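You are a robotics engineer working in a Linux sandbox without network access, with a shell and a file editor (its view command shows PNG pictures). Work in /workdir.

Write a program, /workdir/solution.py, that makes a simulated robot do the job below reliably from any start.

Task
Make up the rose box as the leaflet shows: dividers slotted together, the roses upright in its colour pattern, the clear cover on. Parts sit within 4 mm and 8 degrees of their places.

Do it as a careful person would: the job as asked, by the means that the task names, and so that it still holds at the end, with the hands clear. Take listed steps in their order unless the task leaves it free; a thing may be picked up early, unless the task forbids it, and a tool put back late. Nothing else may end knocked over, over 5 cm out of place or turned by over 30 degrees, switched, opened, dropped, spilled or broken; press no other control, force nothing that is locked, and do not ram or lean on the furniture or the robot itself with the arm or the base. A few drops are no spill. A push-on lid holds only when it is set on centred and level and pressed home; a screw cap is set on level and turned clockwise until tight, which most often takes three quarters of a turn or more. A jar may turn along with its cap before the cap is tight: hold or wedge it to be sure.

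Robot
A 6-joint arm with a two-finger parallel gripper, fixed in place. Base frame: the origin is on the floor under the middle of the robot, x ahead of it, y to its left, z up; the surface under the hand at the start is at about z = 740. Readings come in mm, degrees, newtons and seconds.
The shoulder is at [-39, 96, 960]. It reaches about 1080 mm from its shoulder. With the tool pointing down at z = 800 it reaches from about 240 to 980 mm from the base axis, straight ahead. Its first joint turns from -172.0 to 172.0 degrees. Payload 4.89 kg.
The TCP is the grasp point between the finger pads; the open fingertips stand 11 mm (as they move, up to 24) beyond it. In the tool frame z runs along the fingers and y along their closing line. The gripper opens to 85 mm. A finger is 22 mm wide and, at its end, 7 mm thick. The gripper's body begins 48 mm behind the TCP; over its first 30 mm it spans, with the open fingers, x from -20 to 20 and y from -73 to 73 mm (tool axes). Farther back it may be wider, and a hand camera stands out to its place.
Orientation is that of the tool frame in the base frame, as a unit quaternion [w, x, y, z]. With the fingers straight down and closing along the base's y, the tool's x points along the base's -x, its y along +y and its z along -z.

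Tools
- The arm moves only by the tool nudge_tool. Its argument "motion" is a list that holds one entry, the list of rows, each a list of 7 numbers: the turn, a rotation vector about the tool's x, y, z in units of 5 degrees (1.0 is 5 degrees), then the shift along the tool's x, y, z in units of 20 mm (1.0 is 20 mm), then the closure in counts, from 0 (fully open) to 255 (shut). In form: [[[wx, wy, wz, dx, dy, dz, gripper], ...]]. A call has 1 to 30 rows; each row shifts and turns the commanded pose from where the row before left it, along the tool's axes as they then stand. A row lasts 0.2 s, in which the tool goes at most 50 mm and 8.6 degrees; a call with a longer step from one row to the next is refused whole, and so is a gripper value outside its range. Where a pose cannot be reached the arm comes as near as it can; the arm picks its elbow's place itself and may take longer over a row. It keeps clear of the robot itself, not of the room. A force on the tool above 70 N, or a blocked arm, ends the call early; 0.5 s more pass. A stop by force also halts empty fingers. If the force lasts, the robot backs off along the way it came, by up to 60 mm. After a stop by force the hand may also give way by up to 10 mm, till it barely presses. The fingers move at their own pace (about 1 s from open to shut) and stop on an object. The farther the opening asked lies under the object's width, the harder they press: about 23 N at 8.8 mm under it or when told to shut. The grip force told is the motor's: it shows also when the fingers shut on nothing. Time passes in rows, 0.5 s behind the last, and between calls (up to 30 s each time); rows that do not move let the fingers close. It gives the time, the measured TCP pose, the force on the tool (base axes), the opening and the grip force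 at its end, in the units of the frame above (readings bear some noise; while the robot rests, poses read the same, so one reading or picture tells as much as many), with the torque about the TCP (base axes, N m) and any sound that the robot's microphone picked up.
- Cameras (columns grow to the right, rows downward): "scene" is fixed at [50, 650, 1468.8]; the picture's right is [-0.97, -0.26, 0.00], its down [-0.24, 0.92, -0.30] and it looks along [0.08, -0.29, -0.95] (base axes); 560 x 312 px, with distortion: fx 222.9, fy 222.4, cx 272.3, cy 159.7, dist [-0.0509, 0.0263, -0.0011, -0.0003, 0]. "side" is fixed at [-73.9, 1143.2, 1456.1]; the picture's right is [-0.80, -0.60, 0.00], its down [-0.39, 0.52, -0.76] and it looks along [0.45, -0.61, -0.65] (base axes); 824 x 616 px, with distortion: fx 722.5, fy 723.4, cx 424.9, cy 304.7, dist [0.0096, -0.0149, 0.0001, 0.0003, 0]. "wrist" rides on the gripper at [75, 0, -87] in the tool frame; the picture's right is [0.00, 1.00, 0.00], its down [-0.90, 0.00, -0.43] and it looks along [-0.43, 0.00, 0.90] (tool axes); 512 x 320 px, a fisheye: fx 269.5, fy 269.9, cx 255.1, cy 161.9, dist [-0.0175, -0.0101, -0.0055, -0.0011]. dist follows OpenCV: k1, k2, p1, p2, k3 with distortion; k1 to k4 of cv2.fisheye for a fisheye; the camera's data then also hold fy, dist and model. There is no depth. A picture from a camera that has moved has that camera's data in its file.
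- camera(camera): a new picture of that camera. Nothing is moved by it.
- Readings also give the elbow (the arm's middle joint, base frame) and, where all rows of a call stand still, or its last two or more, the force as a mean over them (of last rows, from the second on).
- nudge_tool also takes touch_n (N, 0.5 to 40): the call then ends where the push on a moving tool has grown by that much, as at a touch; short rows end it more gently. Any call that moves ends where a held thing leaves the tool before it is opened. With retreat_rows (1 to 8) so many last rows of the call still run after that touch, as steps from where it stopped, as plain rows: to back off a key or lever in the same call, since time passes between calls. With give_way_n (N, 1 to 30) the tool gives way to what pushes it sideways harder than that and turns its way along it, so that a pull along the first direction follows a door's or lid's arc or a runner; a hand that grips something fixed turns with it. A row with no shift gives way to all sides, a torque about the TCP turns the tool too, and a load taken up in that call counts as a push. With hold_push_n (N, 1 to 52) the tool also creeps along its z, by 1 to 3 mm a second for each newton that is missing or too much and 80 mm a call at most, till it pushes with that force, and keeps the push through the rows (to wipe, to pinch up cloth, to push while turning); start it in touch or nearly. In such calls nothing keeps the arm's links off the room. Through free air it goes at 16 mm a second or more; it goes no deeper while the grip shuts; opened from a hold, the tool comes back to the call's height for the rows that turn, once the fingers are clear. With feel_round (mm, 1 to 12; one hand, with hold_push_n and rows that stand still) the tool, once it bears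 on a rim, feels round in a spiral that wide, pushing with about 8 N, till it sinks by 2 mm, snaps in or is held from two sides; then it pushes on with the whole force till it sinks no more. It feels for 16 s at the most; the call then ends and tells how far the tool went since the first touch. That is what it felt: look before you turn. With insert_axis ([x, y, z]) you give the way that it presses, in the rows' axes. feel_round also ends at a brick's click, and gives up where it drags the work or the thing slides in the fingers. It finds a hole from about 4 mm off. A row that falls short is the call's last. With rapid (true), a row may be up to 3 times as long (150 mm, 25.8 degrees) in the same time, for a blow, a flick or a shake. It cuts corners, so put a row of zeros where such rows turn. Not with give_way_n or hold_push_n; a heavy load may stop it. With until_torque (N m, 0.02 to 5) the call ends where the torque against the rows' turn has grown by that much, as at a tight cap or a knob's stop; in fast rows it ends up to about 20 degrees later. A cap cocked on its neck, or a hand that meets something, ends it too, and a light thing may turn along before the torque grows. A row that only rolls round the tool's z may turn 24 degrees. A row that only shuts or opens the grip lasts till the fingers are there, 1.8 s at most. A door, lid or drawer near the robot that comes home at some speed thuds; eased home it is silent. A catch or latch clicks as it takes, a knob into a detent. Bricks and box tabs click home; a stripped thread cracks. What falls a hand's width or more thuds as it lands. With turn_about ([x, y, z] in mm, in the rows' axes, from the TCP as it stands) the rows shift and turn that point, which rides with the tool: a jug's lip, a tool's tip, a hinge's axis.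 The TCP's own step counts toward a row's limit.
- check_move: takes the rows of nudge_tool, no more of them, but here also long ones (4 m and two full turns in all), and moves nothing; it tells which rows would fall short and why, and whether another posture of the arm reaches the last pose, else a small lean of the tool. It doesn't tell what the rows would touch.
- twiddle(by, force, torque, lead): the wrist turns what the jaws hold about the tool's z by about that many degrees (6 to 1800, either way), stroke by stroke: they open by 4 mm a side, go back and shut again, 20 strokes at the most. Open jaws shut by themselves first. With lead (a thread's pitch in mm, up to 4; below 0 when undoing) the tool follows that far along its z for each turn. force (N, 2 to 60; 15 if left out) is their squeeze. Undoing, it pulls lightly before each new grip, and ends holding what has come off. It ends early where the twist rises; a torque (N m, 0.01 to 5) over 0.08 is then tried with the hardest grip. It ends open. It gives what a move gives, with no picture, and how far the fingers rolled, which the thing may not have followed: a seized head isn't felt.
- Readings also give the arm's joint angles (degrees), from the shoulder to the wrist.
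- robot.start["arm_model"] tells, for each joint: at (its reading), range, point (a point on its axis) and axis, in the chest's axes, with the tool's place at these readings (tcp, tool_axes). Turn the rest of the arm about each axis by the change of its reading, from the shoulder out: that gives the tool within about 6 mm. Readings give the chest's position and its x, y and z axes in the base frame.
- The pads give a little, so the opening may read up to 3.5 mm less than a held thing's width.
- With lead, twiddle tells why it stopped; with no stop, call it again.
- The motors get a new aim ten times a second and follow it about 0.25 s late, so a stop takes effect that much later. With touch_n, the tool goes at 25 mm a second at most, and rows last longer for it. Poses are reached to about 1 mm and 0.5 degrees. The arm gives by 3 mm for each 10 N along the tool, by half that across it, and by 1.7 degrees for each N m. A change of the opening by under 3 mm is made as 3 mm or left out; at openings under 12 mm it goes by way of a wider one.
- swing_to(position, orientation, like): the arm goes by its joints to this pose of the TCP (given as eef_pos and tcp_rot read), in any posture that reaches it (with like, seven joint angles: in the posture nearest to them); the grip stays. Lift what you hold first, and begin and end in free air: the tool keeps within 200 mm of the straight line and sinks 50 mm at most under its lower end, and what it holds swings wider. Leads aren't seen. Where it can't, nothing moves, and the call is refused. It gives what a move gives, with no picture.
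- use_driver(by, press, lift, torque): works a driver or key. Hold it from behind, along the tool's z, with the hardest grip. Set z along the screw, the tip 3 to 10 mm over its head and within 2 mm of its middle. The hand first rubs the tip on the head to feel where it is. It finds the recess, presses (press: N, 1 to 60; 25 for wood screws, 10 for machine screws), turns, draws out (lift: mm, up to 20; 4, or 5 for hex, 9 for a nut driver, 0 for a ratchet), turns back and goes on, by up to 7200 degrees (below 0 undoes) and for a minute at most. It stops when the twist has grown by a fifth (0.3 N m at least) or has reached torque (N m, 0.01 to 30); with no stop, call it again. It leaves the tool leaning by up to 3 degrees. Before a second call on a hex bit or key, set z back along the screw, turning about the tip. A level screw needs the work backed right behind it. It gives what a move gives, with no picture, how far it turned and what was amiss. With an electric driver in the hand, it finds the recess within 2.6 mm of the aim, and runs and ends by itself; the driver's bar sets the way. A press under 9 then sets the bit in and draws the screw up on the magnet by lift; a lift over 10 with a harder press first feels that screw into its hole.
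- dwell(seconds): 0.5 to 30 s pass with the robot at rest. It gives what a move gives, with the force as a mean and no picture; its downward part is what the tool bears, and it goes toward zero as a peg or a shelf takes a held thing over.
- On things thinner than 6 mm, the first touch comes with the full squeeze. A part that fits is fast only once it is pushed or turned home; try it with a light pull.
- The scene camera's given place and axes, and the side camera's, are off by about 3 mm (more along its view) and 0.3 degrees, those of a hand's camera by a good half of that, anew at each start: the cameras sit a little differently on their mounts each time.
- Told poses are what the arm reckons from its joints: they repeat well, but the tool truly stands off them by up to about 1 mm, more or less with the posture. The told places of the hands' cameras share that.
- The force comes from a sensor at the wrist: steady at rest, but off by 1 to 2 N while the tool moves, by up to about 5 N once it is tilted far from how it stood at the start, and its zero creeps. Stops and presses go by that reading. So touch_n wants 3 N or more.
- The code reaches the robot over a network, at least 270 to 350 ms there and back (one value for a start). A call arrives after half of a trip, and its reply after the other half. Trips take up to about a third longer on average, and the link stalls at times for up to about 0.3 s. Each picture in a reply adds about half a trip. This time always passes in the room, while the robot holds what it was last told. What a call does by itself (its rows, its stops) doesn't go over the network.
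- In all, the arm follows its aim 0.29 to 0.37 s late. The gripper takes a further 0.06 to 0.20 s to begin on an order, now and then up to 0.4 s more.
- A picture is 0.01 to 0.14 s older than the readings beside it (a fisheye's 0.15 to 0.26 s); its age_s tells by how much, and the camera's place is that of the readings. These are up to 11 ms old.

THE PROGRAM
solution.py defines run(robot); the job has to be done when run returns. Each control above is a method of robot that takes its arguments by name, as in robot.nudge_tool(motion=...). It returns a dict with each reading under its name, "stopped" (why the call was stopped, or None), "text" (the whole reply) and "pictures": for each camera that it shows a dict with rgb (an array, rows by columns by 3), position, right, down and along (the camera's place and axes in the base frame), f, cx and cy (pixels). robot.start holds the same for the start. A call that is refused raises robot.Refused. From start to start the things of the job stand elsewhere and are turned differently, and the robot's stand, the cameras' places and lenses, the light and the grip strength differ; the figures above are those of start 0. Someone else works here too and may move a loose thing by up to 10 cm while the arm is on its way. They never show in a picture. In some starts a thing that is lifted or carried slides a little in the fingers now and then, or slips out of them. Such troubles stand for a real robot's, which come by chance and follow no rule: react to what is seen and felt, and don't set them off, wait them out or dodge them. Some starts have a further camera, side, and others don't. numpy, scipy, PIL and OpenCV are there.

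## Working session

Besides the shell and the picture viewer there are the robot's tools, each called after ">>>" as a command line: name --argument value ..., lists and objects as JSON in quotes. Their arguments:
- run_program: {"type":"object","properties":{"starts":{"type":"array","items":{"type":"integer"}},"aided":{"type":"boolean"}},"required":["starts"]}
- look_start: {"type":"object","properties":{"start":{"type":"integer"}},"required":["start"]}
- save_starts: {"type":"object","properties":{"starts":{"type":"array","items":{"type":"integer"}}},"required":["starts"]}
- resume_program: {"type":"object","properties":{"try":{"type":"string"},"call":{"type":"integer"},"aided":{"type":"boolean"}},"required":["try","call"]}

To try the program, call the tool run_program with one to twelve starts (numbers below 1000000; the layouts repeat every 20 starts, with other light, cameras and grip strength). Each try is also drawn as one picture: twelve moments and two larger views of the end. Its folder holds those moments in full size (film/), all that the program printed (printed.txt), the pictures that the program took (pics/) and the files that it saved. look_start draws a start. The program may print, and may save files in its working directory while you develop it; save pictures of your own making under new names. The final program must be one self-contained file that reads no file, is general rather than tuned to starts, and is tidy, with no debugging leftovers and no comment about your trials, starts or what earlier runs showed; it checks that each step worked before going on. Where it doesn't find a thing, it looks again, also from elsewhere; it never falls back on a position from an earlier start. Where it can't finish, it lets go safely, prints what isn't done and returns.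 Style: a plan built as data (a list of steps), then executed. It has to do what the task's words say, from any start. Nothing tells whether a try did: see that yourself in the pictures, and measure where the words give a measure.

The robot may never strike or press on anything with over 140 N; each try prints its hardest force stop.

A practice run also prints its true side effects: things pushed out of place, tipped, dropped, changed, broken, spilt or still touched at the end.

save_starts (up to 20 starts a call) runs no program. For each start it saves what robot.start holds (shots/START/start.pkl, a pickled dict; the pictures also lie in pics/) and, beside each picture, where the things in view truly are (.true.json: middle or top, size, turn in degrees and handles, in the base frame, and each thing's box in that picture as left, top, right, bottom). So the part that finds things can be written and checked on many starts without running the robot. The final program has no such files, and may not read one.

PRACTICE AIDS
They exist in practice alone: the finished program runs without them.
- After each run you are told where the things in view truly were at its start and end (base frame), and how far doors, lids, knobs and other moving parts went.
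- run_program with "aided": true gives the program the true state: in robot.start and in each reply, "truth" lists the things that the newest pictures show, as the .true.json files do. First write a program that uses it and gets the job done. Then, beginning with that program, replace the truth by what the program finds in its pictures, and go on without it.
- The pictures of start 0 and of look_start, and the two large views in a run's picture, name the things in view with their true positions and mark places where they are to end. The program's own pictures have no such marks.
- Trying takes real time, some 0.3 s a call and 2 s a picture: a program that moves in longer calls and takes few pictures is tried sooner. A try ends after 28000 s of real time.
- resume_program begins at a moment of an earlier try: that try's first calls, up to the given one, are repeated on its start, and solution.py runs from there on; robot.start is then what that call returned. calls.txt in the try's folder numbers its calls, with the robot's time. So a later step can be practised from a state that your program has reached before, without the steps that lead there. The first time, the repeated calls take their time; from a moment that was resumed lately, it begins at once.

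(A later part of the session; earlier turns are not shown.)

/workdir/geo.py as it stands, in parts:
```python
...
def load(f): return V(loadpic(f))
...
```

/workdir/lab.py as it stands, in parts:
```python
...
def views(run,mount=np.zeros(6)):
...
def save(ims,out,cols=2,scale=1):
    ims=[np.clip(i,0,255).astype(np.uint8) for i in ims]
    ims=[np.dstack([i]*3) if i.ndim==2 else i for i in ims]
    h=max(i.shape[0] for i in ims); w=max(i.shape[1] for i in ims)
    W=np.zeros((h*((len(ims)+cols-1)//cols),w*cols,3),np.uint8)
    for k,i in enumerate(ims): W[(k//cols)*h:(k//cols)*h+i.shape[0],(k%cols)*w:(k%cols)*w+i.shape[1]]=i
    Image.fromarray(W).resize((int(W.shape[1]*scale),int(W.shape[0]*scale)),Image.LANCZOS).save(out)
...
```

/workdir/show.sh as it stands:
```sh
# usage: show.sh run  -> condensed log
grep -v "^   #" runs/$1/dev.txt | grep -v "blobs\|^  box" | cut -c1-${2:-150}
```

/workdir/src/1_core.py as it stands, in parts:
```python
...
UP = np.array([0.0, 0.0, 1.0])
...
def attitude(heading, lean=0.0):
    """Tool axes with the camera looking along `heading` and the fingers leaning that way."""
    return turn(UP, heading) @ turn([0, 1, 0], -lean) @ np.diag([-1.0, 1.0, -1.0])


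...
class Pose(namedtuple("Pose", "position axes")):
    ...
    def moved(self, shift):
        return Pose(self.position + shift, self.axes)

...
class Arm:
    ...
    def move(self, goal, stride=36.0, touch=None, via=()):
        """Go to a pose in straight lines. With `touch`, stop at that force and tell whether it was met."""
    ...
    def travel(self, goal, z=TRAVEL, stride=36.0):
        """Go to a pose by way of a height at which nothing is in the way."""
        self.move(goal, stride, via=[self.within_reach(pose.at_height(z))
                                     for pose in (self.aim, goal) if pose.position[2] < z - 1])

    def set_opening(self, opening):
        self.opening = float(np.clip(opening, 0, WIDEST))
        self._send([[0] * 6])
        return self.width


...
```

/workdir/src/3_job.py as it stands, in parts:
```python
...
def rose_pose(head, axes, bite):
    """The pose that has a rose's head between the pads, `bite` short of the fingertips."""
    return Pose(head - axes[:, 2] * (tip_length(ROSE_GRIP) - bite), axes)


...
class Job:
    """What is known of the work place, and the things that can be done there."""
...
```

>>> run_program --starts '[21,25,26,30,32,36,43,47]' --aided true

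```text
start 21: the program ran to its end; ended at 932 s after 525 calls; force stops 0; side effects: roses pink broken; roses pink broken; roses pink broken; roses pink broken; picture: runs/013_start21/film.png
truly, at the start (base frame, mm): long divider middle [713.0, 373.0, 766.0], turned -45.0 degrees; long divider middle [731.0, 392.0, 766.0], turned -45.0 degrees; short divider middle [658.0, 318.0, 766.0], turned -45.0 degrees; short divider middle [676.0, 337.0, 766.0], turned -45.0 degrees; short divider middle [694.0, 355.0, 766.0], turned -45.0 degrees; red paper rose middle [554.0, 170.0, 777.0], turned -45.0 degrees; pink paper rose middle [598.0, 302.0, 777.0], turned -45.0 degrees; pink paper rose middle [510.0, 302.0, 777.0], turned -45.0 degrees; red paper rose middle [790.0, -23.0, 777.0], turned 130.0 degrees; pink paper rose middle [615.0, 197.0, 777.0], turned -46.0 degrees; white paper rose middle [510.0, 214.0, 777.0], turned -45.0 degrees; white paper rose middle [554.0, 346.0, 777.0], turned -45.0 degrees; pink paper rose middle [598.0, 127.0, 777.0], turned -45.0 degrees; red paper rose middle [641.0, 258.0, 777.0], turned -45.0 degrees; pink paper rose middle [554.0, 258.0, 777.0], turned -45.0 degrees; pink paper rose middle [450.0, 255.0, 777.0], turned 145.0 degrees
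truly, at the end (base frame, mm): long divider middle [867.0, 126.0, 771.0], turned -45.0 degrees; long divider middle [826.0, 85.0, 771.0], turned -45.0 degrees; short divider middle [806.0, 147.0, 771.0], turned 45.0 degrees; short divider middle [887.0, 65.0, 771.0], turned 45.0 degrees; short divider middle [847.0, 106.0, 771.0], turned 45.0 degrees; red paper rose middle [743.0, 127.0, 782.0], turned -105.0 degrees; pink paper rose middle [907.0, 44.0, 782.0], turned -62.0 degrees; pink paper rose middle [826.0, 45.0, 782.0], turned -30.0 degrees; red paper rose middle [949.0, 84.0, 782.0], turned -156.0 degrees; pink paper rose middle [908.0, 127.0, 782.0], turned -15.0 degrees; white paper rose middle [865.0, 85.0, 782.0], turned -45.0 degrees; white paper rose middle [826.0, 127.0, 782.0], turned -60.0 degrees; pink paper rose middle [867.0, 168.0, 782.0], turned -1.0 degrees; red paper rose middle [866.0, 3.0, 782.0], turned 15.0 degrees; pink paper rose middle [783.0, 167.0, 782.0], turned -95.0 degrees; pink paper rose middle [785.0, 86.0, 782.0], turned 155.0 degrees
set a pink rose: stopped in row 3: the held thing left the tool; the commanded pose is now the measured one
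set a pink rose: stopped in row 10: the held thing left the tool; the commanded pose is now the measured one
set a pink rose: stopped in row 3: the held thing left the tool; the commanded pose is now the measured one
set a pink rose: stopped in row 5: the held thing left the tool; the commanded pose is now the measured one
set a pink rose: the part has slipped out of the fingers
set a red rose: the fingers hold nothing

start 25: the program ran to its end; ended at 838 s after 461 calls; force stops 0; side effects: none; picture: runs/013_start25/film.png
truly, at the start (base frame, mm): long divider middle [768.0, -240.0, 766.0], turned -90.0 degrees; long divider middle [794.0, -240.0, 766.0], turned -90.0 degrees; short divider middle [690.0, -240.0, 766.0], turned -90.0 degrees; short divider middle [716.0, -240.0, 766.0], turned -90.0 degrees; short divider middle [742.0, -240.0, 766.0], turned -90.0 degrees; red paper rose middle [512.0, -271.0, 777.0], turned -90.0 degrees; pink paper rose middle [636.0, -209.0, 777.0], turned -90.0 degrees; pink paper rose middle [574.0, -147.0, 777.0], turned -90.0 degrees; red paper rose middle [636.0, -333.0, 777.0], turned -90.0 degrees; pink paper rose middle [527.0, -465.0, 777.0], turned -170.0 degrees; white paper rose middle [512.0, -209.0, 777.0], turned -90.0 degrees; white paper rose middle [636.0, -147.0, 777.0], turned -90.0 degrees; pink paper rose middle [512.0, -333.0, 777.0], turned -90.0 degrees; red paper rose middle [574.0, -344.0, 777.0], turned 160.0 degrees; pink paper rose middle [574.0, -209.0, 777.0], turned -90.0 degrees; pink paper rose middle [511.0, -135.0, 777.0], turned 32.0 degrees
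truly, at the end (base frame, mm): long divider middle [645.0, -523.0, 771.0], turned -90.0 degrees; long divider middle [703.0, -523.0, 771.0], turned -90.0 degrees; short divider middle [674.0, -465.0, 771.0], turned 0.0 degrees; short divider middle [674.0, -581.0, 771.0], turned 0.0 degrees; short divider middle [674.0, -523.0, 771.0], turned 0.0 degrees; red paper rose middle [615.0, -437.0, 782.0], turned -60.0 degrees; pink paper rose middle [674.0, -611.0, 782.0], turned -165.0 degrees; pink paper rose middle [615.0, -553.0, 782.0], turned -75.0 degrees; red paper rose middle [731.0, -436.0, 782.0], turned -60.0 degrees; pink paper rose middle [732.0, -553.0, 782.0], turned -126.0 degrees; white paper rose middle [674.0, -551.0, 782.0], turned -90.0 degrees; white paper rose middle [674.0, -494.0, 782.0], turned -105.0 degrees; pink paper rose middle [730.0, -495.0, 782.0], turned -45.0 degrees; red paper rose middle [616.0, -609.0, 782.0], turned 105.0 degrees; pink paper rose middle [673.0, -436.0, 782.0], turned -135.0 degrees; pink paper rose middle [616.0, -494.0, 782.0], turned 45.0 degrees
put the cover on: the box isn't where it was
put the cover on: the box isn't where it was
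put the cover on: the box isn't where it was
put the cover on: the box isn't where it was
Not done: put the cover on

start 26: the program ran to its end; ended at 942 s after 510 calls; force stops 0; side effects: none; picture: runs/013_start26/film.png
truly, at the start (base frame, mm): long divider middle [818.0, -190.0, 766.0], turned -90.0 degrees; long divider middle [844.0, -190.0, 766.0], turned -90.0 degrees; short divider middle [740.0, -190.0, 766.0], turned -90.0 degrees; short divider middle [766.0, -190.0, 766.0], turned -90.0 degrees; short divider middle [792.0, -190.0, 766.0], turned -90.0 degrees; red paper rose middle [587.0, -385.0, 777.0], turned 84.0 degrees; pink paper rose middle [686.0, -159.0, 777.0], turned -90.0 degrees; pink paper rose middle [624.0, -97.0, 777.0], turned -90.0 degrees; red paper rose middle [567.0, -554.0, 777.0], turned 156.0 degrees; pink paper rose middle [624.0, -221.0, 777.0], turned -90.0 degrees; white paper rose middle [558.0, -179.0, 777.0], turned -60.0 degrees; white paper rose middle [686.0, -97.0, 777.0], turned -90.0 degrees; pink paper rose middle [553.0, -262.0, 777.0], turned 147.0 degrees; red paper rose middle [686.0, -221.0, 777.0], turned -90.0 degrees; pink paper rose middle [624.0, -159.0, 777.0], turned -90.0 degrees; pink paper rose middle [549.0, -71.0, 777.0], turned -23.0 degrees
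truly, at the end (base frame, mm): long divider middle [752.0, -474.0, 771.0], turned -90.0 degrees; long divider middle [694.0, -475.0, 771.0], turned -90.0 degrees; short divider middle [724.0, -475.0, 771.0], turned 0.0 degrees; short divider middle [724.0, -532.0, 771.0], turned 0.0 degrees; short divider middle [724.0, -417.0, 771.0], turned 0.0 degrees; red paper rose middle [781.0, -561.0, 782.0], turned 68.0 degrees; pink paper rose middle [723.0, -561.0, 782.0], turned -135.0 degrees; pink paper rose middle [666.0, -504.0, 782.0], turned -74.0 degrees; red paper rose middle [781.0, -387.0, 782.0], turned 154.0 degrees; pink paper rose middle [781.0, -503.0, 782.0], turned -45.0 degrees; white paper rose middle [723.0, -503.0, 782.0], turned -75.0 degrees; white paper rose middle [723.0, -445.0, 782.0], turned -105.0 degrees; pink paper rose middle [781.0, -445.0, 782.0], turned 177.0 degrees; red paper rose middle [665.0, -388.0, 782.0], turned -75.0 degrees; pink paper rose middle [722.0, -387.0, 782.0], turned -135.0 degrees; pink paper rose middle [665.0, -445.0, 782.0], turned -9.0 degrees
slot in a short divider: stopped in row 4: the held thing left the tool; the commanded pose is now the measured one
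set a pink rose: the fingers hold nothing
put the cover on: the box isn't where it was
put the cover on: stopped in row 4: the held thing left the tool; the commanded pose is now the measured one
put the cover on: the box isn't where it was
put the cover on: the box isn't where it was
Not done: put the cover on

start 30: the program ran to its end; ended at 767 s after 428 calls; force stops 0; side effects: none; picture: runs/013_start30/film.png
truly, at the start (base frame, mm): long divider middle [642.0, 303.0, 766.0], turned -45.0 degrees; long divider middle [660.0, 321.0, 766.0], turned -45.0 degrees; short divider middle [587.0, 247.0, 766.0], turned -45.0 degrees; short divider middle [605.0, 266.0, 766.0], turned -45.0 degrees; short divider middle [624.0, 284.0, 766.0], turned -45.0 degrees; red paper rose middle [477.0, 368.0, 760.0], turned -132.0 degrees; pink paper rose middle [527.0, 231.0, 777.0], turned -45.0 degrees; pink paper rose middle [499.0, 49.0, 777.0], turned 28.0 degrees; red paper rose middle [614.0, 144.0, 777.0], turned -45.0 degrees; pink paper rose middle [527.0, 144.0, 777.0], turned -45.0 degrees; white paper rose middle [439.0, 144.0, 777.0], turned -45.0 degrees; white paper rose middle [483.0, 275.0, 777.0], turned -45.0 degrees; pink paper rose middle [730.0, -165.0, 777.0], turned -105.0 degrees; red paper rose middle [680.0, -112.0, 777.0], turned 141.0 degrees; pink paper rose middle [571.0, 95.0, 777.0], turned -167.0 degrees; pink paper rose middle [395.0, 187.0, 777.0], turned -45.0 degrees
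truly, at the end (base frame, mm): long divider middle [794.0, 52.0, 771.0], turned -47.0 degrees; long divider middle [751.0, 12.0, 771.0], turned -47.0 degrees; short divider middle [733.0, 75.0, 771.0], turned 43.0 degrees; short divider middle [812.0, -10.0, 771.0], turned 43.0 degrees; short divider middle [773.0, 32.0, 771.0], turned 43.0 degrees; red paper rose middle [671.0, 56.0, 782.0], turned -32.0 degrees; pink paper rose middle [749.0, -29.0, 782.0], turned -32.0 degrees; pink paper rose middle [713.0, 95.0, 782.0], turned -19.0 degrees; red paper rose middle [787.0, -70.0, 782.0], turned -107.0 degrees; pink paper rose middle [830.0, -31.0, 782.0], turned -107.0 degrees; white paper rose middle [792.0, 11.0, 782.0], turned -47.0 degrees; white paper rose middle [752.0, 55.0, 782.0], turned -62.0 degrees; pink paper rose middle [834.0, 49.0, 782.0], turned -48.0 degrees; red paper rose middle [757.0, 136.0, 782.0], turned -159.0 degrees; pink paper rose middle [796.0, 92.0, 782.0], turned -122.0 degrees; pink paper rose middle [710.0, 14.0, 782.0], turned -32.0 degrees

start 32: the program ran to its end; ended at 660 s after 388 calls; force stops 0; side effects: none; picture: runs/013_start32/film.png
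truly, at the start (base frame, mm): long divider middle [568.0, 710.0, 766.0], turned -90.0 degrees; long divider middle [594.0, 710.0, 766.0], turned -90.0 degrees; short divider middle [490.0, 710.0, 766.0], turned -90.0 degrees; short divider middle [516.0, 710.0, 766.0], turned -90.0 degrees; short divider middle [542.0, 710.0, 766.0], turned -90.0 degrees; red paper rose middle [312.0, 679.0, 777.0], turned -90.0 degrees; pink paper rose middle [436.0, 741.0, 777.0], turned -90.0 degrees; pink paper rose middle [373.0, 753.0, 777.0], turned -89.0 degrees; red paper rose middle [436.0, 617.0, 777.0], turned -90.0 degrees; pink paper rose middle [374.0, 679.0, 777.0], turned -90.0 degrees; white paper rose middle [312.0, 741.0, 777.0], turned -90.0 degrees; white paper rose middle [436.0, 803.0, 777.0], turned -90.0 degrees; pink paper rose middle [321.0, 530.0, 777.0], turned 89.0 degrees; red paper rose middle [510.0, 880.0, 760.0], turned -2.0 degrees; pink paper rose middle [333.0, 446.0, 777.0], turned 161.0 degrees; pink paper rose middle [312.0, 803.0, 777.0], turned -90.0 degrees
truly, at the end (base frame, mm): long divider middle [504.0, 425.0, 771.0], turned -90.0 degrees; long divider middle [446.0, 425.0, 771.0], turned -90.0 degrees; short divider middle [475.0, 483.0, 771.0], turned 180.0 degrees; short divider middle [475.0, 367.0, 771.0], turned -180.0 degrees; short divider middle [475.0, 425.0, 771.0], turned -180.0 degrees; red paper rose middle [312.0, 679.0, 777.0], turned -90.0 degrees; pink paper rose middle [436.0, 741.0, 777.0], turned -90.0 degrees; pink paper rose middle [373.0, 753.0, 777.0], turned -89.0 degrees; red paper rose middle [436.0, 617.0, 777.0], turned -90.0 degrees; pink paper rose middle [374.0, 679.0, 777.0], turned -90.0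 degrees; white paper rose middle [312.0, 741.0, 777.0], turned -90.0 degrees; white paper rose middle [475.0, 397.0, 782.0], turned -105.0 degrees; pink paper rose middle [321.0, 530.0, 777.0], turned 89.0 degrees; red paper rose middle [510.0, 880.0, 760.0], turned -2.0 degrees; pink paper rose middle [333.0, 446.0, 777.0], turned 161.0 degrees; pink paper rose middle [312.0, 803.0, 777.0], turned -90.0 degrees
set a white rose: the part isn't to be seen
set a white rose: the part isn't to be seen
set a white rose: the part isn't to be seen
set a white rose: the part isn't to be seen
Not done: set a white rose; set a pink rose; set a pink rose; set a pink rose; set a pink rose; set a pink ros

start 36: the program ran to its end; ended at 503 s after 320 calls; force stops 0; side effects: none; picture: runs/013_start36/film.png
truly, at the start (base frame, mm): long divider middle [340.0, 568.0, 766.0], turned 0.0 degrees; long divider middle [340.0, 594.0, 766.0], turned 0.0 degrees; short divider middle [340.0, 490.0, 766.0], turned 0.0 degrees; short divider middle [340.0, 516.0, 766.0], turned 0.0 degrees; short divider middle [340.0, 542.0, 766.0], turned 0.0 degrees; red paper rose middle [371.0, 312.0, 777.0], turned 0.0 degrees; pink paper rose middle [309.0, 436.0, 777.0], turned 0.0 degrees; pink paper rose middle [247.0, 374.0, 777.0], turned 0.0 degrees; red paper rose middle [433.0, 436.0, 777.0], turned 0.0 degrees; pink paper rose middle [541.0, 296.0, 777.0], turned 115.0 degrees; white paper rose middle [309.0, 312.0, 777.0], turned 0.0 degrees; white paper rose middle [247.0, 436.0, 777.0], turned 0.0 degrees; pink paper rose middle [774.0, 289.0, 777.0], turned 104.0 degrees; red paper rose middle [371.0, 436.0, 777.0], turned 0.0 degrees; pink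 paper rose middle [309.0, 374.0, 777.0], turned 0.0 degrees; pink paper rose middle [247.0, 312.0, 777.0], turned 0.0 degrees
truly, at the end (base frame, mm): long divider middle [625.0, 504.0, 771.0], turned 0.0 degrees; long divider middle [625.0, 446.0, 771.0], turned 0.0 degrees; short divider middle [340.0, 489.0, 766.0], turned 0.0 degrees; short divider middle [341.0, 504.0, 771.0], turned 0.0 degrees; short divider middle [624.0, 475.0, 771.0], turned 90.0 degrees; red paper rose middle [371.0, 312.0, 777.0], turned 0.0 degrees; pink paper rose middle [309.0, 436.0, 777.0], turned 0.0 degrees; pink paper rose middle [247.0, 374.0, 777.0], turned 0.0 degrees; red paper rose middle [433.0, 436.0, 777.0], turned 0.0 degrees; pink paper rose middle [541.0, 296.0, 777.0], turned 115.0 degrees; white paper rose middle [309.0, 312.0, 777.0], turned 0.0 degrees; white paper rose middle [247.0, 436.0, 777.0], turned 0.0 degrees; pink paper rose middle [774.0, 289.0, 777.0], turned 104.0 degrees; red paper rose middle [371.0, 436.0, 777.0], turned 0.0 degrees; pink paper rose middle [309.0, 374.0, 777.0], turned 0.0 degrees; pink paper rose middle [247.0, 312.0, 777.0], turned 0.0 degrees
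slot in a short divider: stopped in row 5: the held thing left the tool; the commanded pose is now the measured one
slot in a short divider: the part isn't to be seen
slot in a short divider: the part isn't to be seen
slot in a short divider: the part isn't to be seen
Not done: slot in a short divider; slot in a short divider; set a white rose; set a white rose; set a pink ros

start 43: the program ran to its end; ended at 786 s after 425 calls; force stops 0; side effects: none; picture: runs/013_start43/film.png
truly, at the start (base frame, mm): long divider middle [518.0, 710.0, 766.0], turned -90.0 degrees; long divider middle [544.0, 710.0, 766.0], turned -90.0 degrees; short divider middle [440.0, 710.0, 766.0], turned -90.0 degrees; short divider middle [466.0, 710.0, 766.0], turned -90.0 degrees; short divider middle [492.0, 710.0, 766.0], turned -90.0 degrees; red paper rose middle [262.0, 679.0, 777.0], turned -90.0 degrees; pink paper rose middle [386.0, 741.0, 777.0], turned -90.0 degrees; pink paper rose middle [326.0, 828.0, 777.0], turned 9.0 degrees; red paper rose middle [386.0, 617.0, 777.0], turned -90.0 degrees; pink paper rose middle [324.0, 679.0, 777.0], turned -90.0 degrees; white paper rose middle [262.0, 741.0, 777.0], turned -90.0 degrees; white paper rose middle [386.0, 803.0, 777.0], turned -90.0 degrees; pink paper rose middle [253.0, 518.0, 777.0], turned 40.0 degrees; red paper rose middle [386.0, 679.0, 777.0], turned -90.0 degrees; pink paper rose middle [324.0, 741.0, 777.0], turned -90.0 degrees; pink paper rose middle [262.0, 803.0, 777.0], turned -90.0 degrees
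truly, at the end (base frame, mm): long divider middle [452.0, 427.0, 771.0], turned -90.0 degrees; long divider middle [394.0, 427.0, 771.0], turned -90.0 degrees; short divider middle [423.0, 485.0, 771.0], turned 180.0 degrees; short divider middle [423.0, 369.0, 771.0], turned 180.0 degrees; short divider middle [423.0, 426.0, 771.0], turned 180.0 degrees; red paper rose middle [364.0, 514.0, 782.0], turned -165.0 degrees; pink paper rose middle [423.0, 338.0, 782.0], turned -45.0 degrees; pink paper rose middle [365.0, 456.0, 782.0], turned -66.0 degrees; red paper rose middle [480.0, 338.0, 782.0], turned -105.0 degrees; pink paper rose middle [481.0, 454.0, 782.0], turned -135.0 degrees; white paper rose middle [422.0, 454.0, 782.0], turned -75.0 degrees; white paper rose middle [423.0, 398.0, 782.0], turned -150.0 degrees; pink paper rose middle [481.0, 396.0, 782.0], turned -37.0 degrees; red paper rose middle [364.0, 340.0, 782.0], turned -150.0 degrees; pink paper rose middle [423.0, 513.0, 782.0], turned -75.0 degrees; pink paper rose middle [364.0, 398.0, 782.0], turned -165.0 degrees
set a pink rose: stopped in row 5: the held thing left the tool; the commanded pose is now the measured one
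set a red rose: stopped in row 9: the held thing left the tool; the commanded pose is now the measured one

start 47: the program ran to its end; ended at 720 s after 378 calls; force stops 0; side effects: none; picture: runs/013_start47/film.png
truly, at the start (base frame, mm): long divider middle [518.0, 710.0, 766.0], turned -90.0 degrees; long divider middle [544.0, 710.0, 766.0], turned -90.0 degrees; short divider middle [440.0, 710.0, 766.0], turned -90.0 degrees; short divider middle [466.0, 710.0, 766.0], turned -90.0 degrees; short divider middle [492.0, 710.0, 766.0], turned -90.0 degrees; red paper rose middle [274.0, 460.0, 777.0], turned -140.0 degrees; pink paper rose middle [386.0, 741.0, 777.0], turned -90.0 degrees; pink paper rose middle [236.0, 549.0, 777.0], turned -55.0 degrees; red paper rose middle [386.0, 617.0, 777.0], turned -90.0 degrees; pink paper rose middle [308.0, 678.0, 777.0], turned 163.0 degrees; white paper rose middle [262.0, 741.0, 777.0], turned -90.0 degrees; white paper rose middle [386.0, 803.0, 777.0], turned -90.0 degrees; pink paper rose middle [262.0, 617.0, 777.0], turned -90.0 degrees; red paper rose middle [386.0, 679.0, 777.0], turned -90.0 degrees; pink paper rose middle [324.0, 741.0, 777.0], turned -90.0 degrees; pink paper rose middle [262.0, 803.0, 777.0], turned -90.0 degrees
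truly, at the end (base frame, mm): long divider middle [453.0, 425.0, 771.0], turned -90.0 degrees; long divider middle [395.0, 425.0, 771.0], turned -90.0 degrees; short divider middle [424.0, 483.0, 771.0], turned 180.0 degrees; short divider middle [424.0, 367.0, 771.0], turned -180.0 degrees; short divider middle [424.0, 426.0, 771.0], turned 180.0 degrees; red paper rose middle [482.0, 338.0, 782.0], turned 163.0 degrees; pink paper rose middle [424.0, 513.0, 782.0], turned -45.0 degrees; pink paper rose middle [482.0, 396.0, 782.0], turned -133.0 degrees; red paper rose middle [482.0, 512.0, 782.0], turned -45.0 degrees; pink paper rose middle [422.0, 337.0, 782.0], turned 177.0 degrees; white paper rose middle [424.0, 455.0, 782.0], turned -75.0 degrees; white paper rose middle [423.0, 397.0, 782.0], turned -120.0 degrees; pink paper rose middle [481.0, 455.0, 782.0], turned -135.0 degrees; red paper rose middle [365.0, 513.0, 782.0], turned -60.0 degrees; pink paper rose middle [366.0, 396.0, 782.0], turned -165.0 degrees; pink paper rose middle [365.0, 454.0, 782.0], turned -165.0 degrees
```

```bash
cd /workdir; sh show.sh 013_start21 110 | sed -n '/set a pink/,$p' | head -60; grep -B6 -A3 "left the tool" runs/013_start21/dev.txt | grep "#" | cut -c1-125 | head -40
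```

```text
STEP set a pink rose (pink -29.00 -58.00)
  rose pink [614.32 196.76 789.  ] [614.33 196.72 788.24] 0.04
  grip 0 5 14.66 44.66
  put [-0.16  0.16  0.13] 30.80 3.10
  in cell (-29.00 -58.00) [ 0.44 -0.35]
STEP set a pink rose (pink 29.00 -58.00)
  rose pink [596.6 127.2 789. ] [596.62 127.07 787.7 ] 0.12
  grip 0 5 -0.26 44.74
  put [0.17 0.18 0.73] 29.60 4.10
  in cell (29.00 -58.00) [ 0.42 -0.82]
STEP set a pink rose (pink -87.00 0)
  rose pink [596.91 301.54 789.  ] [596.88 301.6  787.36] 0.07
  grip 0 5 -0.25 -45.25
SETBACK stopped in row 3: the held thing left the tool; the commanded pose is now the measured one
STEP set a pink rose (pink -87.00 0)
  in cell (-87.00 0) None
survey (P(451.2,190.2,133.53) P(638.3,-15.3,134.22) P(542.0,82.9,132.27) P(740.7,-117.2,135.00)) P(1092.4,-97.
  rose pink [596.72 301.1  789.  ] [596.88 300.76 785.85] 0.37
  grip 0 5 -0.24 -45.24
SETBACK stopped in row 10: the held thing left the tool; the commanded pose is now the measured one
STEP set a pink rose (pink -87.00 0)
  in cell (-87.00 0) None
survey (P(451.3,189.2,136.47) P(749.9,-125.1,135.00) P(641.9,-17.8,135.71) P(541.8,82.4,132.06)) P(1092.4,-97.
  rose pink [716.41 202.21 789.  ] [716.51 201.85 788.85] 0.37
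  grip 0 5 -15.27 -45.27
  put [-0.17 -0.28 -1.07] 32.40 1.80
  in cell (-87.00 0) [-0.71 -0.09]
STEP set a pink rose (pink 87.00 0)
  rose pink [552.43 258.35 789.  ] [552.52 258.15 788.4 ] 0.21
  grip 0 5 -0.35 -45.35
SETBACK stopped in row 3: the held thing left the tool; the commanded pose is now the measured one
STEP set a pink rose (pink 87.00 0)
  in cell (87.00 0) None
survey (P(550.7,89.9,131.63) P(451.2,190.3,131.63) P(638.5,-16.0,135.00) P(743.1,-120.1,135.00)) P(1092.6,-97.
  rose pink [552.26 259.24 789.  ] [552.45 258.86 788.84] 0.43
  grip 0 5 -0.25 -45.25
SETBACK stopped in row 5: the held thing left the tool; the commanded pose is now the measured one
STEP set a pink rose (pink 87.00 0)
  in cell (87.00 0) None
survey (P(452.6,189.0,131.82) P(749.4,-125.6,133.85) P(639.2,-15.6,135.00) P(543.1,82.5,130.91)) P(1092.7,-97.
  rose pink [552.12 259.48 789.  ] [552.29 259.16 789.08] 0.36
  grip 0 5 -0.23 -45.23
SETBACK the part has slipped out of the fingers
STEP set a pink rose (pink 87.00 0)
  in cell (87.00 0) [1.36 1.27]
STEP set a pink rose (pink -29.00 58.00)
  in cell (-29.00 58.00) None
survey (P(455.7,191.9,135.00) P(653.8,-29.5,135.00) P(542.8,82.5,132.88) P(738.7,-115.0,134.22)) P(1092.4,-97.
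  rose pink [508.84 301.77 789.  ] [508.84 301.76 788.41] 0.01
  grip 0 5 29.78 44.78
  put [ 0.49  0.19 -0.57] 32.80 1.10
  in cell (-29.00 58.00) [ 0.48 -1.57]
STEP set a pink rose (pink 29.00 58.00)
  rose pink [448.74 254.6  789.  ] [448.69 254.69 787.81] 0.11
  grip 0 5 29.78 44.78
  put [ 0.25 -0.15 -0.07] 33.10 3.10
  in cell (29.00 58.00) [ 0.41 -0.46]
STEP set a red rose (red -87.00 -58.00)
  rose red [789.3  -22.92 789.  ] [789.3  -22.86 788.51] 0.05
  grip 0 1 14.66 89.66
   #169 t 295.20 [628.4, 203.3, 875.2] F [0.7, 0.6, -0.1] M [-0.05, 0.11, -0.01] w 85.00 0.10   
   #170 picture wrist
   #171 t 297.40 [613.9, 196.8, 845.8] F [0.9, 0.6, 0.1] M [-0.07, 0.12, 0.0] w 52.30 0.20   
   #172 t 299.90 [614.7, 196.6, 807.0] F [1.0, 1.0, -0.7] M [-0.12, 0.14, 0.0] w 52.30 0.00 {'touch_n': 4}  
   #173 t 302.50 [614.7, 196.7, 807.2] F [0.6, 0.7, -0.2] M [-0.08, 0.09, 0.0] w 36.30 10.40  stopped in row 1: the held thin
   #174 t 304.10 [614.3, 196.7, 852.2] F [0.4, 0.5, -1.1] M [-0.06, 0.07, 0.0] w 30.80 2.60   
   #175 t 307.00 [856.9, 87.7, 899.1] F [0.4, 0.3, -0.5] M [-0.03, 0.08, -0.01] w 30.80 2.50   
   #176 picture wrist
   #186 t 324.40 [611.7, 130.3, 874.9] F [0.8, 0.6, 0.0] M [-0.05, 0.13, -0.01] w 85.00 0.00   
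   #187 picture wrist
   #188 t 326.70 [596.2, 126.9, 845.2] F [0.8, 0.2, -0.6] M [0.0, 0.11, -0.01] w 52.30 0.10   
   #189 t 329.30 [596.6, 126.9, 807.8] F [0.6, 0.6, -0.1] M [-0.07, 0.11, -0.02] w 52.30 0.00 {'touch_n': 4}  
   #190 t 331.50 [596.6, 126.8, 807.4] F [1.3, 0.6, -0.6] M [-0.08, 0.2, -0.01] w 41.70 0.00  stopped in row 1: the held thin
   #191 t 332.60 [596.8, 126.9, 808.5] F [1.2, 0.5, 2.9] M [-0.07, 0.22, 0.0] w 30.00 5.60   
   #192 t 334.20 [596.1, 126.8, 852.7] F [1.0, 0.0, -1.6] M [0.0, 0.14, -0.01] w 29.60 4.00   
   #193 t 336.90 [827.1, 117.1, 899.9] F [0.5, 0.5, -0.6] M [-0.06, 0.06, 0.0] w 29.60 3.70   
   #204 t 354.40 [609.5, 307.6, 874.4] F [0.5, 0.2, -1.1] M [0.0, 0.08, 0.0] w 85.00 0.20   
   #205 picture wrist
   #206 t 357.10 [597.5, 301.4, 846.0] F [0.9, 0.8, -0.6] M [-0.11, 0.15, 0.01] w 52.30 0.00   
   #207 t 359.70 [596.8, 301.2, 807.5] F [1.4, 0.8, -0.3] M [-0.08, 0.19, 0.0] w 52.30 0.10 {'touch_n': 4}  
   #208 t 362.00 [596.8, 301.2, 807.0] F [1.1, 0.9, -0.1] M [-0.1, 0.15, 0.02] w 35.50 10.20  stopped in row 1: the held thin
   #209 t 363.40 [596.6, 300.9, 852.2] F [-0.4, 0.5, -1.0] M [-0.06, -0.05, 0.01] w 32.40 0.20  stopped in row 3: the held th
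   #210 t 365.00 [596.7, 300.9, 852.1] F [-0.4, 0.2, -0.9] M [-0.02, -0.07, 0.01] w 50.30 0.10   
   #211 t 366.50 [596.3, 301.0, 892.1] F [0.8, -0.1, -0.7] M [0.04, 0.13, -0.02] w 50.30 0.10   
   #212 t 367.60 [596.2, 300.8, 900.0] F [0.8, 0.7, -1.5] M [-0.1, 0.11, -0.02] w 50.30 0.00   
   #231 t 397.80 [596.8, 300.2, 846.3] F [0.5, -0.3, -0.8] M [0.07, 0.05, 0.0] w 52.30 0.00   
   #232 t 400.30 [596.4, 300.2, 806.9] F [0.9, 0.1, -1.1] M [0.01, 0.14, 0.02] w 52.30 0.00 {'touch_n': 4}  
   #233 t 402.00 [596.6, 299.9, 807.6] F [0.9, 0.1, 0.7] M [-0.02, 0.11, 0.02] w 30.40 2.90   
   #234 t 403.60 [597.1, 300.6, 852.5] F [0.5, -0.2, -1.1] M [0.06, 0.08, -0.01] w 30.40 2.10   
   #235 t 406.20 [778.4, 149.0, 893.3] F [1.0, 0.5, -0.8] M [-0.04, 0.15, -0.02] w 32.40 0.10  stopped in row 10: the held th
   #236 t 407.80 [778.7, 148.7, 893.0] F [0.6, 0.6, -0.3] M [-0.06, 0.09, 0.0] w 50.30 0.00   
   #237 t 409.30 [778.6, 149.0, 933.3] F [0.2, -0.2, -0.8] M [0.05, 0.04, -0.01] w 50.30 0.10   
   #254 t 437.50 [733.0, 208.6, 875.9] F [1.2, 0.4, -0.5] M [-0.03, 0.18, 0.01] w 85.00 0.00   
   #255 picture wrist
   #256 t 440.40 [716.6, 202.1, 845.3] F [0.8, 0.3, -0.5] M [-0.04, 0.14, 0.01] w 52.30 0.00   
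   #257 t 443.00 [716.1, 202.2, 808.3] F [1.0, 0.2, -0.8] M [0.0, 0.15, 0.02] w 52.30 0.10 {'touch_n': 4}  
   #258 t 445.10 [716.2, 202.3, 808.0] F [1.3, 0.5, -1.3] M [-0.05, 0.21, 0.01] w 32.40 1.80  stopped in row 1: the held thin
   #259 t 446.80 [716.0, 202.1, 853.2] F [1.1, 0.4, -0.9] M [-0.04, 0.16, 0.0] w 32.40 0.80   
   #260 t 449.80 [884.4, 58.6, 900.9] F [0.8, 0.9, -0.8] M [-0.12, 0.13, 0.0] w 32.40 1.20   
   #261 picture wrist
```

```bash
cd /workdir && cat > grips.py <<'EOF'
import re,glob,sys
for f in sorted(glob.glob(f'runs/{sys.argv[1]}*/dev.txt')):
    prev=None; out=[]; col=''
    for l in open(f):
        m=re.match(r'STEP \w+ a (\w)\w+ rose',l)
        if m: col=m.group(1)
        m=re.match(r'\s+#(\d+) t ([\d.]+) .* w ([\d.]+) ([\d.]+)(.*)',l)
        if m:
            t,w,g=map(float,m.groups()[1:4])
            if prev and 50<prev[1]<54 and w<45 and col: out.append('%s%.1f/%.1f/%.1f%s'%(col,t-prev[0],w,g,'!' if 'left' in l else ''))
            prev=(t,w,g)
    print(f[5:-8],*out)
EOF
python3 grips.py 013; grep "#173 \|#190 " runs/013_start21/dev.txt | cut -c90-; cat runs/013_start21/calls.txt | sed -n 170,176p; ls runs/013_start21/
```

```text
013_start21 w1.6/33.1/3.5 w1.6/33.1/3.7 p2.6/36.3/10.4! p2.2/41.7/0.0! p2.3/35.5/10.2! p1.7/30.4/2.9 p2.1/32.4/1.8! p2.4/35.5/7.2! p1.5/32.8/2.5 p2.2/32.8/1.0! p2.5/33.1/1.2! p1.5/33.5/3.1 r1.6/33.5/3.7 r1.6/32.0/0.1 r2.4/31.6/4.3 r1.5/33.1/2.5 r1.5/33.5/3.8
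013_start25 w1.7/32.9/2.8 w1.7/33.1/3.4 p1.6/33.1/3.2 p1.7/32.9/2.4 p1.7/33.1/2.1 p1.7/32.9/2.5 p1.6/33.1/2.2 p1.7/32.9/2.9 r1.7/33.6/3.0 r1.7/33.1/2.7 r1.5/32.9/3.1 r1.7/33.6/2.9
013_start26 w1.7/33.5/4.2 w2.3/33.3/3.3 p1.5/33.5/3.7 p1.6/34.1/3.5 p2.4/33.3/3.0 p1.6/33.5/3.7 p1.6/32.5/0.0 p1.6/34.1/3.9 p1.5/34.1/3.7 r2.2/34.1/3.2 r2.3/33.5/3.3 r2.3/34.1/3.7 r1.5/33.5/3.2
013_start30 w1.6/33.5/3.6 w1.6/34.1/4.3 p1.5/34.1/3.4 p1.7/33.5/3.6 p1.6/34.3/4.4 p2.3/33.5/4.0 p1.5/33.5/2.9 p1.8/33.5/3.2 r1.5/34.1/3.6 r1.6/34.1/3.9 r1.8/34.1/3.8 r1.6/33.5/4.1 r1.5/33.5/3.5
013_start32 w1.9/33.1/3.7
013_start36
013_start43 w1.7/32.8/2.8 w1.6/32.8/3.0 p1.8/33.6/3.0 p1.6/32.8/2.6 p1.8/33.3/2.5 p1.8/33.3/2.6 p1.6/32.8/3.0 p1.8/33.3/2.3 p1.8/33.3/2.6 r1.7/33.6/3.3 r1.6/32.8/1.9 r1.5/33.3/3.1 r1.6/32.8/2.8
013_start47 w1.7/33.2/2.9 w1.7/33.2/3.4 p1.6/33.6/3.2 p1.8/33.2/2.9 p1.6/33.2/2.7 p1.9/32.8/2.5 p1.7/33.2/2.3 p1.6/32.8/2.3 r1.9/33.2/2.0 r1.7/33.2/2.2 r1.6/33.6/3.2 r1.7/33.6/3.7
.40  stopped in row 1: the held thing left the tool; the commanded pose is now the measured one 
.00  stopped in row 1: the held thing left the tool; the commanded pose is now the measured one 
170 295.5 s camera
171 297.4 s nudge_tool
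172 299.9 s nudge_tool
173 302.5 s nudge_tool
174 304.1 s nudge_tool
175 307.0 s nudge_tool
176 307.3 s camera
calls.txt
dev.txt
film
film.png
log.jsonl
pics
printed.txt
solution.py
```

```bash
cd /workdir && cat > t24.py <<'EOF'
from lab import *
V={v.log['n']:v for v in views('013_start21')}
ns=sorted(V)
print([n for n in ns if 140<n<260 or n>480])
last=[n for n in ns if n<505][-12]
save([V[168].rgb*1.2,V[176].rgb*1.2,V[193+1].rgb*1.2,V[last].rgb*1.2],'v/a.png',2,1.3)
EOF
python3 t24.py; grep -n "#14[0-9] \|#15[0-9] " runs/013_start21/dev.txt | cut -c1-110 | head -14
```

```text
[142, 149, 151, 153, 159, 166, 168, 170, 176, 183, 185, 187, 194, 201, 203, 205, 214, 216, 218, 220, 222, 224, 226, 228, 230, 239, 241, 243, 245, 247, 249, 251, 253, 255, 481, 483, 485, 487, 489, 491, 493, 495, 497, 499, 501, 503, 505, 507, 509, 515, 522, 524]
192:   #140 t 240.90 [509.0, 214.4, 852.5] F [0.6, 0.7, -0.1] M [-0.08, 0.1, -0.03] w 33.10 2.80   
193:   #141 t 244.40 [856.6, 87.6, 898.6] F [0.5, 0.6, -0.2] M [-0.06, 0.08, -0.03] w 33.10 2.90   
194:   #142 picture wrist
196:   #143 t 247.60 [866.2, 85.1, 873.2] F [0.7, 0.4, -0.6] M [-0.02, 0.1, 0.0] w 33.10 2.90   
197:   #144 t 250.50 [865.6, 84.9, 824.9] F [0.9, 0.0, 0.1] M [0.03, 0.14, 0.0] w 33.10 2.60 {'touch_n': 3.5} 
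198:   #145 t 252.50 [865.4, 85.0, 813.3] F [0.2, 0.2, 1.7] M [0.0, 0.14, 0.0] w 33.10 2.30 {'touch_n': 3.5}  
200:   #146 t 254.00 [865.5, 85.1, 812.4] F [1.2, -0.1, -0.5] M [0.03, 0.17, 0.0] w 49.90 0.10   
201:   #147 t 255.50 [865.9, 85.2, 852.4] F [0.4, -0.2, -0.9] M [0.05, 0.07, -0.01] w 49.90 0.00   
202:   #148 t 258.10 [892.0, 123.1, 899.3] F [0.4, 0.5, -0.9] M [-0.07, 0.04, -0.01] w 84.60 0.30   
203:   #149 picture wrist
207:   #150 t 261.80 [612.6, 389.9, 874.7] F [0.1, 0.0, -0.3] M [0.03, 0.02, -0.01] w 84.60 0.20   
208:   #151 picture wrist
209:   #152 t 263.70 [563.4, 354.6, 874.6] F [0.6, -0.5, -0.7] M [0.07, 0.09, -0.02] w 84.60 0.00   
210:   #153 picture wrist
```

View /workdir/v/a.png

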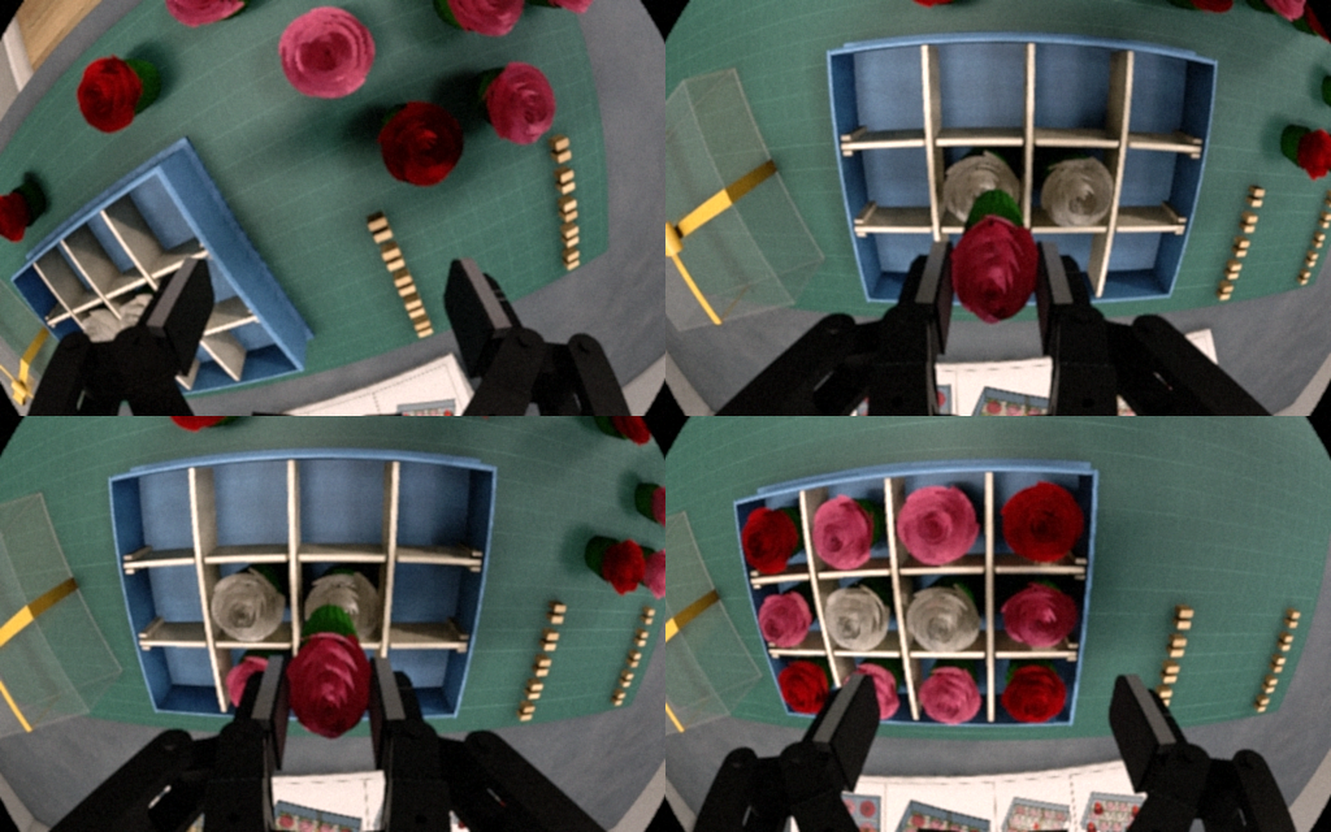

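```bash
cd /workdir && cat src/4_exp.py | head -30; ls shots/1
```

```text
def run(robot):
    robot.start=dict(robot.start)
    import pickle
    s0=pickle.load(open('/workdir/shots/0/start.pkl','rb'))
    for k in ('arm_model','chest position'): robot.start.setdefault(k,s0[k])
    job=Job(robot); arm=job.arm
    def go(p,stride=36,touch=None,tag=''):
        arm.move(p,stride,touch); q=arm.pose
        note(tag,q.position-p.position,np.degrees(Rotation.from_matrix(q.axes@p.axes.T).as_rotvec()))
    for (x,y,h) in ((380,740,75),(420,400,45),(260,800,60),(480,340,0),(700,300,20),(420,500,-30)):
        g=Pose(np.array([x,y,840.]),attitude(h))
        go(g.moved(60*UP),tag='travel')
        go(g.moved(8*UP),10,tag='   down')
        for k in range(2):
            arm.aim=arm.pose; go(g.moved(8*UP),tag='   again')
        go(g,3,3,tag='   touch')
pics
start.pkl
```

```bash
cd /workdir && cat > src/4_exp.py <<'EOF'
def run(robot):
    robot.start=dict(robot.start)
    import pickle
    s0=pickle.load(open('/workdir/shots/1/start.pkl','rb'))
    for k in ('arm_model','chest position'): robot.start.setdefault(k,s0[k])
    job=Job(robot); arm=job.arm; arm.opening=52
    R=[(614.3,196.7,14.7,[37]),(596.6,127.1,0,[46,43,40,37]),(596.9,301.6,0,[46,43,40,37,34]),(552.5,258.2,0,[44,41,38,35,32]),(508.8,301.8,30,[35])]
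    for k,(x,y,h,ops) in enumerate(R):
        p=rose_pose(np.array([x,y,789.]),attitude(h),5)
        if k:
            arm.travel(p.moved(38*UP),875); arm.move(p,5,4)
        out=[]
        for o in ops:
            for rep in range(3 if o==ops[-1] else 1):
                t=arm.reading['t']; arm.set_opening(o)
                out.append('%d:%.1f/%.1f(%.1f)%s'%(o,arm.width,arm.grip,arm.reading['t']-t,'!' if arm.reading['stopped'] else ''))
        try:
            arm.move(p.moved(15*UP),15); out.append('up %.1f/%.1f'%(arm.width,arm.grip))
            arm.move(p,5); out.append('dn %.1f/%.1f'%(arm.width,arm.grip))
        except Setback as e: out.append(str(e)[:40])
        print(*out)
        arm.set_opening(52); arm.move(p.moved(45*UP),20)
EOF
cat > exp.sh <<'EOF'
cat src/1_core.py src/2_see.py src/3_job.py src/4_exp.py src/9_dev.py > solution.py && python3 -m py_compile solution.py
EOF
sh exp.sh
```

```text
(no output)
```

>>> resume_program --try "013_start21" --call 172

```text
start 21: the program ran to its end; ended at 387 s after 54 calls; force stops 0; side effects: roses pink broken; picture: runs/014_start21/film.png
truly, at the start (base frame, mm): long divider middle [713.0, 373.0, 766.0], turned -45.0 degrees; long divider middle [731.0, 392.0, 766.0], turned -45.0 degrees; short divider middle [658.0, 318.0, 766.0], turned -45.0 degrees; short divider middle [676.0, 337.0, 766.0], turned -45.0 degrees; short divider middle [694.0, 355.0, 766.0], turned -45.0 degrees; red paper rose middle [554.0, 170.0, 777.0], turned -45.0 degrees; pink paper rose middle [598.0, 302.0, 777.0], turned -45.0 degrees; pink paper rose middle [510.0, 302.0, 777.0], turned -45.0 degrees; red paper rose middle [790.0, -23.0, 777.0], turned 130.0 degrees; pink paper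 rose middle [615.0, 197.0, 777.0], turned -46.0 degrees; white paper rose middle [510.0, 214.0, 777.0], turned -45.0 degrees; white paper rose middle [554.0, 346.0, 777.0], turned -45.0 degrees; pink paper rose middle [598.0, 127.0, 777.0], turned -45.0 degrees; red paper rose middle [641.0, 258.0, 777.0], turned -45.0 degrees; pink paper rose middle [554.0, 258.0, 777.0], turned -45.0 degrees; pink paper rose middle [450.0, 255.0, 777.0], turned 145.0 degrees
truly, at the end (base frame, mm): long divider middle [867.0, 126.0, 771.0], turned -45.0 degrees; long divider middle [826.0, 85.0, 771.0], turned -45.0 degrees; short divider middle [806.0, 147.0, 771.0], turned 45.0 degrees; short divider middle [887.0, 65.0, 771.0], turned 45.0 degrees; short divider middle [847.0, 106.0, 771.0], turned 45.0 degrees; red paper rose middle [554.0, 170.0, 777.0], turned -45.0 degrees; pink paper rose middle [597.0, 302.0, 777.0], turned -45.0 degrees; pink paper rose middle [510.0, 302.0, 777.0], turned -45.0 degrees; red paper rose middle [790.0, -23.0, 777.0], turned 130.0 degrees; pink paper rose middle [615.0, 196.0, 777.0], turned -46.0 degrees; white paper rose middle [865.0, 85.0, 782.0], turned -45.0 degrees; white paper rose middle [826.0, 127.0, 782.0], turned -60.0 degrees; pink paper rose middle [597.0, 127.0, 777.0], turned -45.0 degrees; red paper rose middle [641.0, 258.0, 777.0], turned -45.0 degrees; pink paper rose middle [554.0, 258.0, 777.0], turned -45.0 degrees; pink paper rose middle [450.0, 255.0, 777.0], turned 146.0 degrees
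37:37.8/0.6(2.2)! 37:37.8/0.3(1.1) 37:37.8/0.8(1.2) up 37.8/0.9 dn 37.8/0.5
46:46.0/0.1(1.4) 43:42.9/0.0(1.7) 40:40.6/0.9(1.8) 37:35.9/2.1(1.3) 37:35.9/1.6(1.2) 37:35.9/1.4(1.1) up 35.5/1.3 dn 35.5/2.0
46:45.6/0.0(1.3) 43:42.9/0.0(1.7) 40:40.6/1.4(1.8) 37:35.5/1.0(1.5) 34:37.8/7.7(1.8)! 34:34.3/1.4(1.1) 34:34.3/1.9(1.2) up 34.3/1.1 dn 34.3/1.4
44:44.1/0.1(1.3) 41:41.3/0.5(1.8) 38:36.7/1.6(1.6) 35:35.9/1.6(1.8)! 32:28.5/17.8(1.3) 32:32.4/1.6(0.8)! 32:32.4/1.6(1.1) up 32.4/0.9 dn 32.4/0.9
35:33.1/3.1(1.6) 35:33.1/3.3(1.1) 35:33.1/1.9(1.1) up 33.1/2.1 dn 33.1/2.8
```

```bash
cd /workdir && cat > t25.py <<'EOF'
import re,glob,json,numpy as np
rows=[]
for f in sorted(glob.glob('runs/01[23]*/dev.txt')):
    T={}
    for l in open(f.replace('dev.txt','log.jsonl')):
        d=json.loads(l); T[d['n']]=d['truth']
    prev=None; n=None; head=None
    for l in open(f):
        m=re.match(r'\s+#(\d+) picture',l)
        if m: n=int(m.group(1))
        m=re.match(r'\s+grip (\S+) (\S+) (\S+) ',l)
        if m: head=float(m.group(3)); bite=float(m.group(2))
        m=re.match(r'\s+#(\d+) t ([\d.]+) \[(.*?)\].* w ([\d.]+) ([\d.]+)(.*)',l)
        if m:
            t,w,g=float(m.group(2)),float(m.group(4)),float(m.group(5)); p=np.array(eval(m.group(3)))
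            if prev and 50<prev[1]<54 and w<45 and head is not None:
                R=[x for x in T[n] if 'rose' in x['name'] and np.hypot(*(np.array(x['centre'])-p)[:2])<12]
                if R:
                    rel=(head-R[0]['yaw'])%90
                    odd='left' in l or w<32.3 or w>35
                    rows.append((round(min(rel,90-rel)),round((head-R[0]['yaw'])%180),f[14:-8],R[0]['name'][0],round(t-prev[0],1),w,g,'ODD' if odd else ''))
            prev=(t,w,g)
rows.sort()
import itertools
for k,g in itertools.groupby(rows,key=lambda r:(r[0]+2)//5*5):
    g=list(g); print(k,len(g),'odd',[r[1:7] for r in g if r[7]],'ok starts',''.join(sorted(set(r[2]+',' for r in g if not r[7]))))
EOF
python3 t25.py
```

```text
0 4 odd [] ok starts 15,30,47,
5 1 odd [] ok starts 26,
10 3 odd [(11, '21', 'p', 2.1, 32.4, 1.8)] ok starts 25,26,
15 22 odd [(75, '21', 'p', 2.5, 33.1, 1.2)] ok starts 0,15,21,25,26,30,43,47,
20 3 odd [] ok starts 26,47,
25 6 odd [] ok starts 15,21,26,30,43,
30 12 odd [(61, '21', 'p', 2.6, 36.3, 10.4)] ok starts 15,21,25,30,32,43,47,
35 2 odd [] ok starts 25,43,
40 1 odd [] ok starts 47,
45 42 odd [(45, '21', 'p', 1.7, 30.4, 2.9), (45, '21', 'p', 2.2, 32.8, 1.0), (45, '21', 'p', 2.2, 41.7, 0.0), (45, '21', 'p', 2.3, 35.5, 10.2), (45, '21', 'p', 2.4, 35.5, 7.2), (45, '6', 'w', 2.3, 32.0, 2.1), (45, '6', 'w', 2.5, 36.0, 0.0)] ok starts 15,21,25,26,30,43,47,6,
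```

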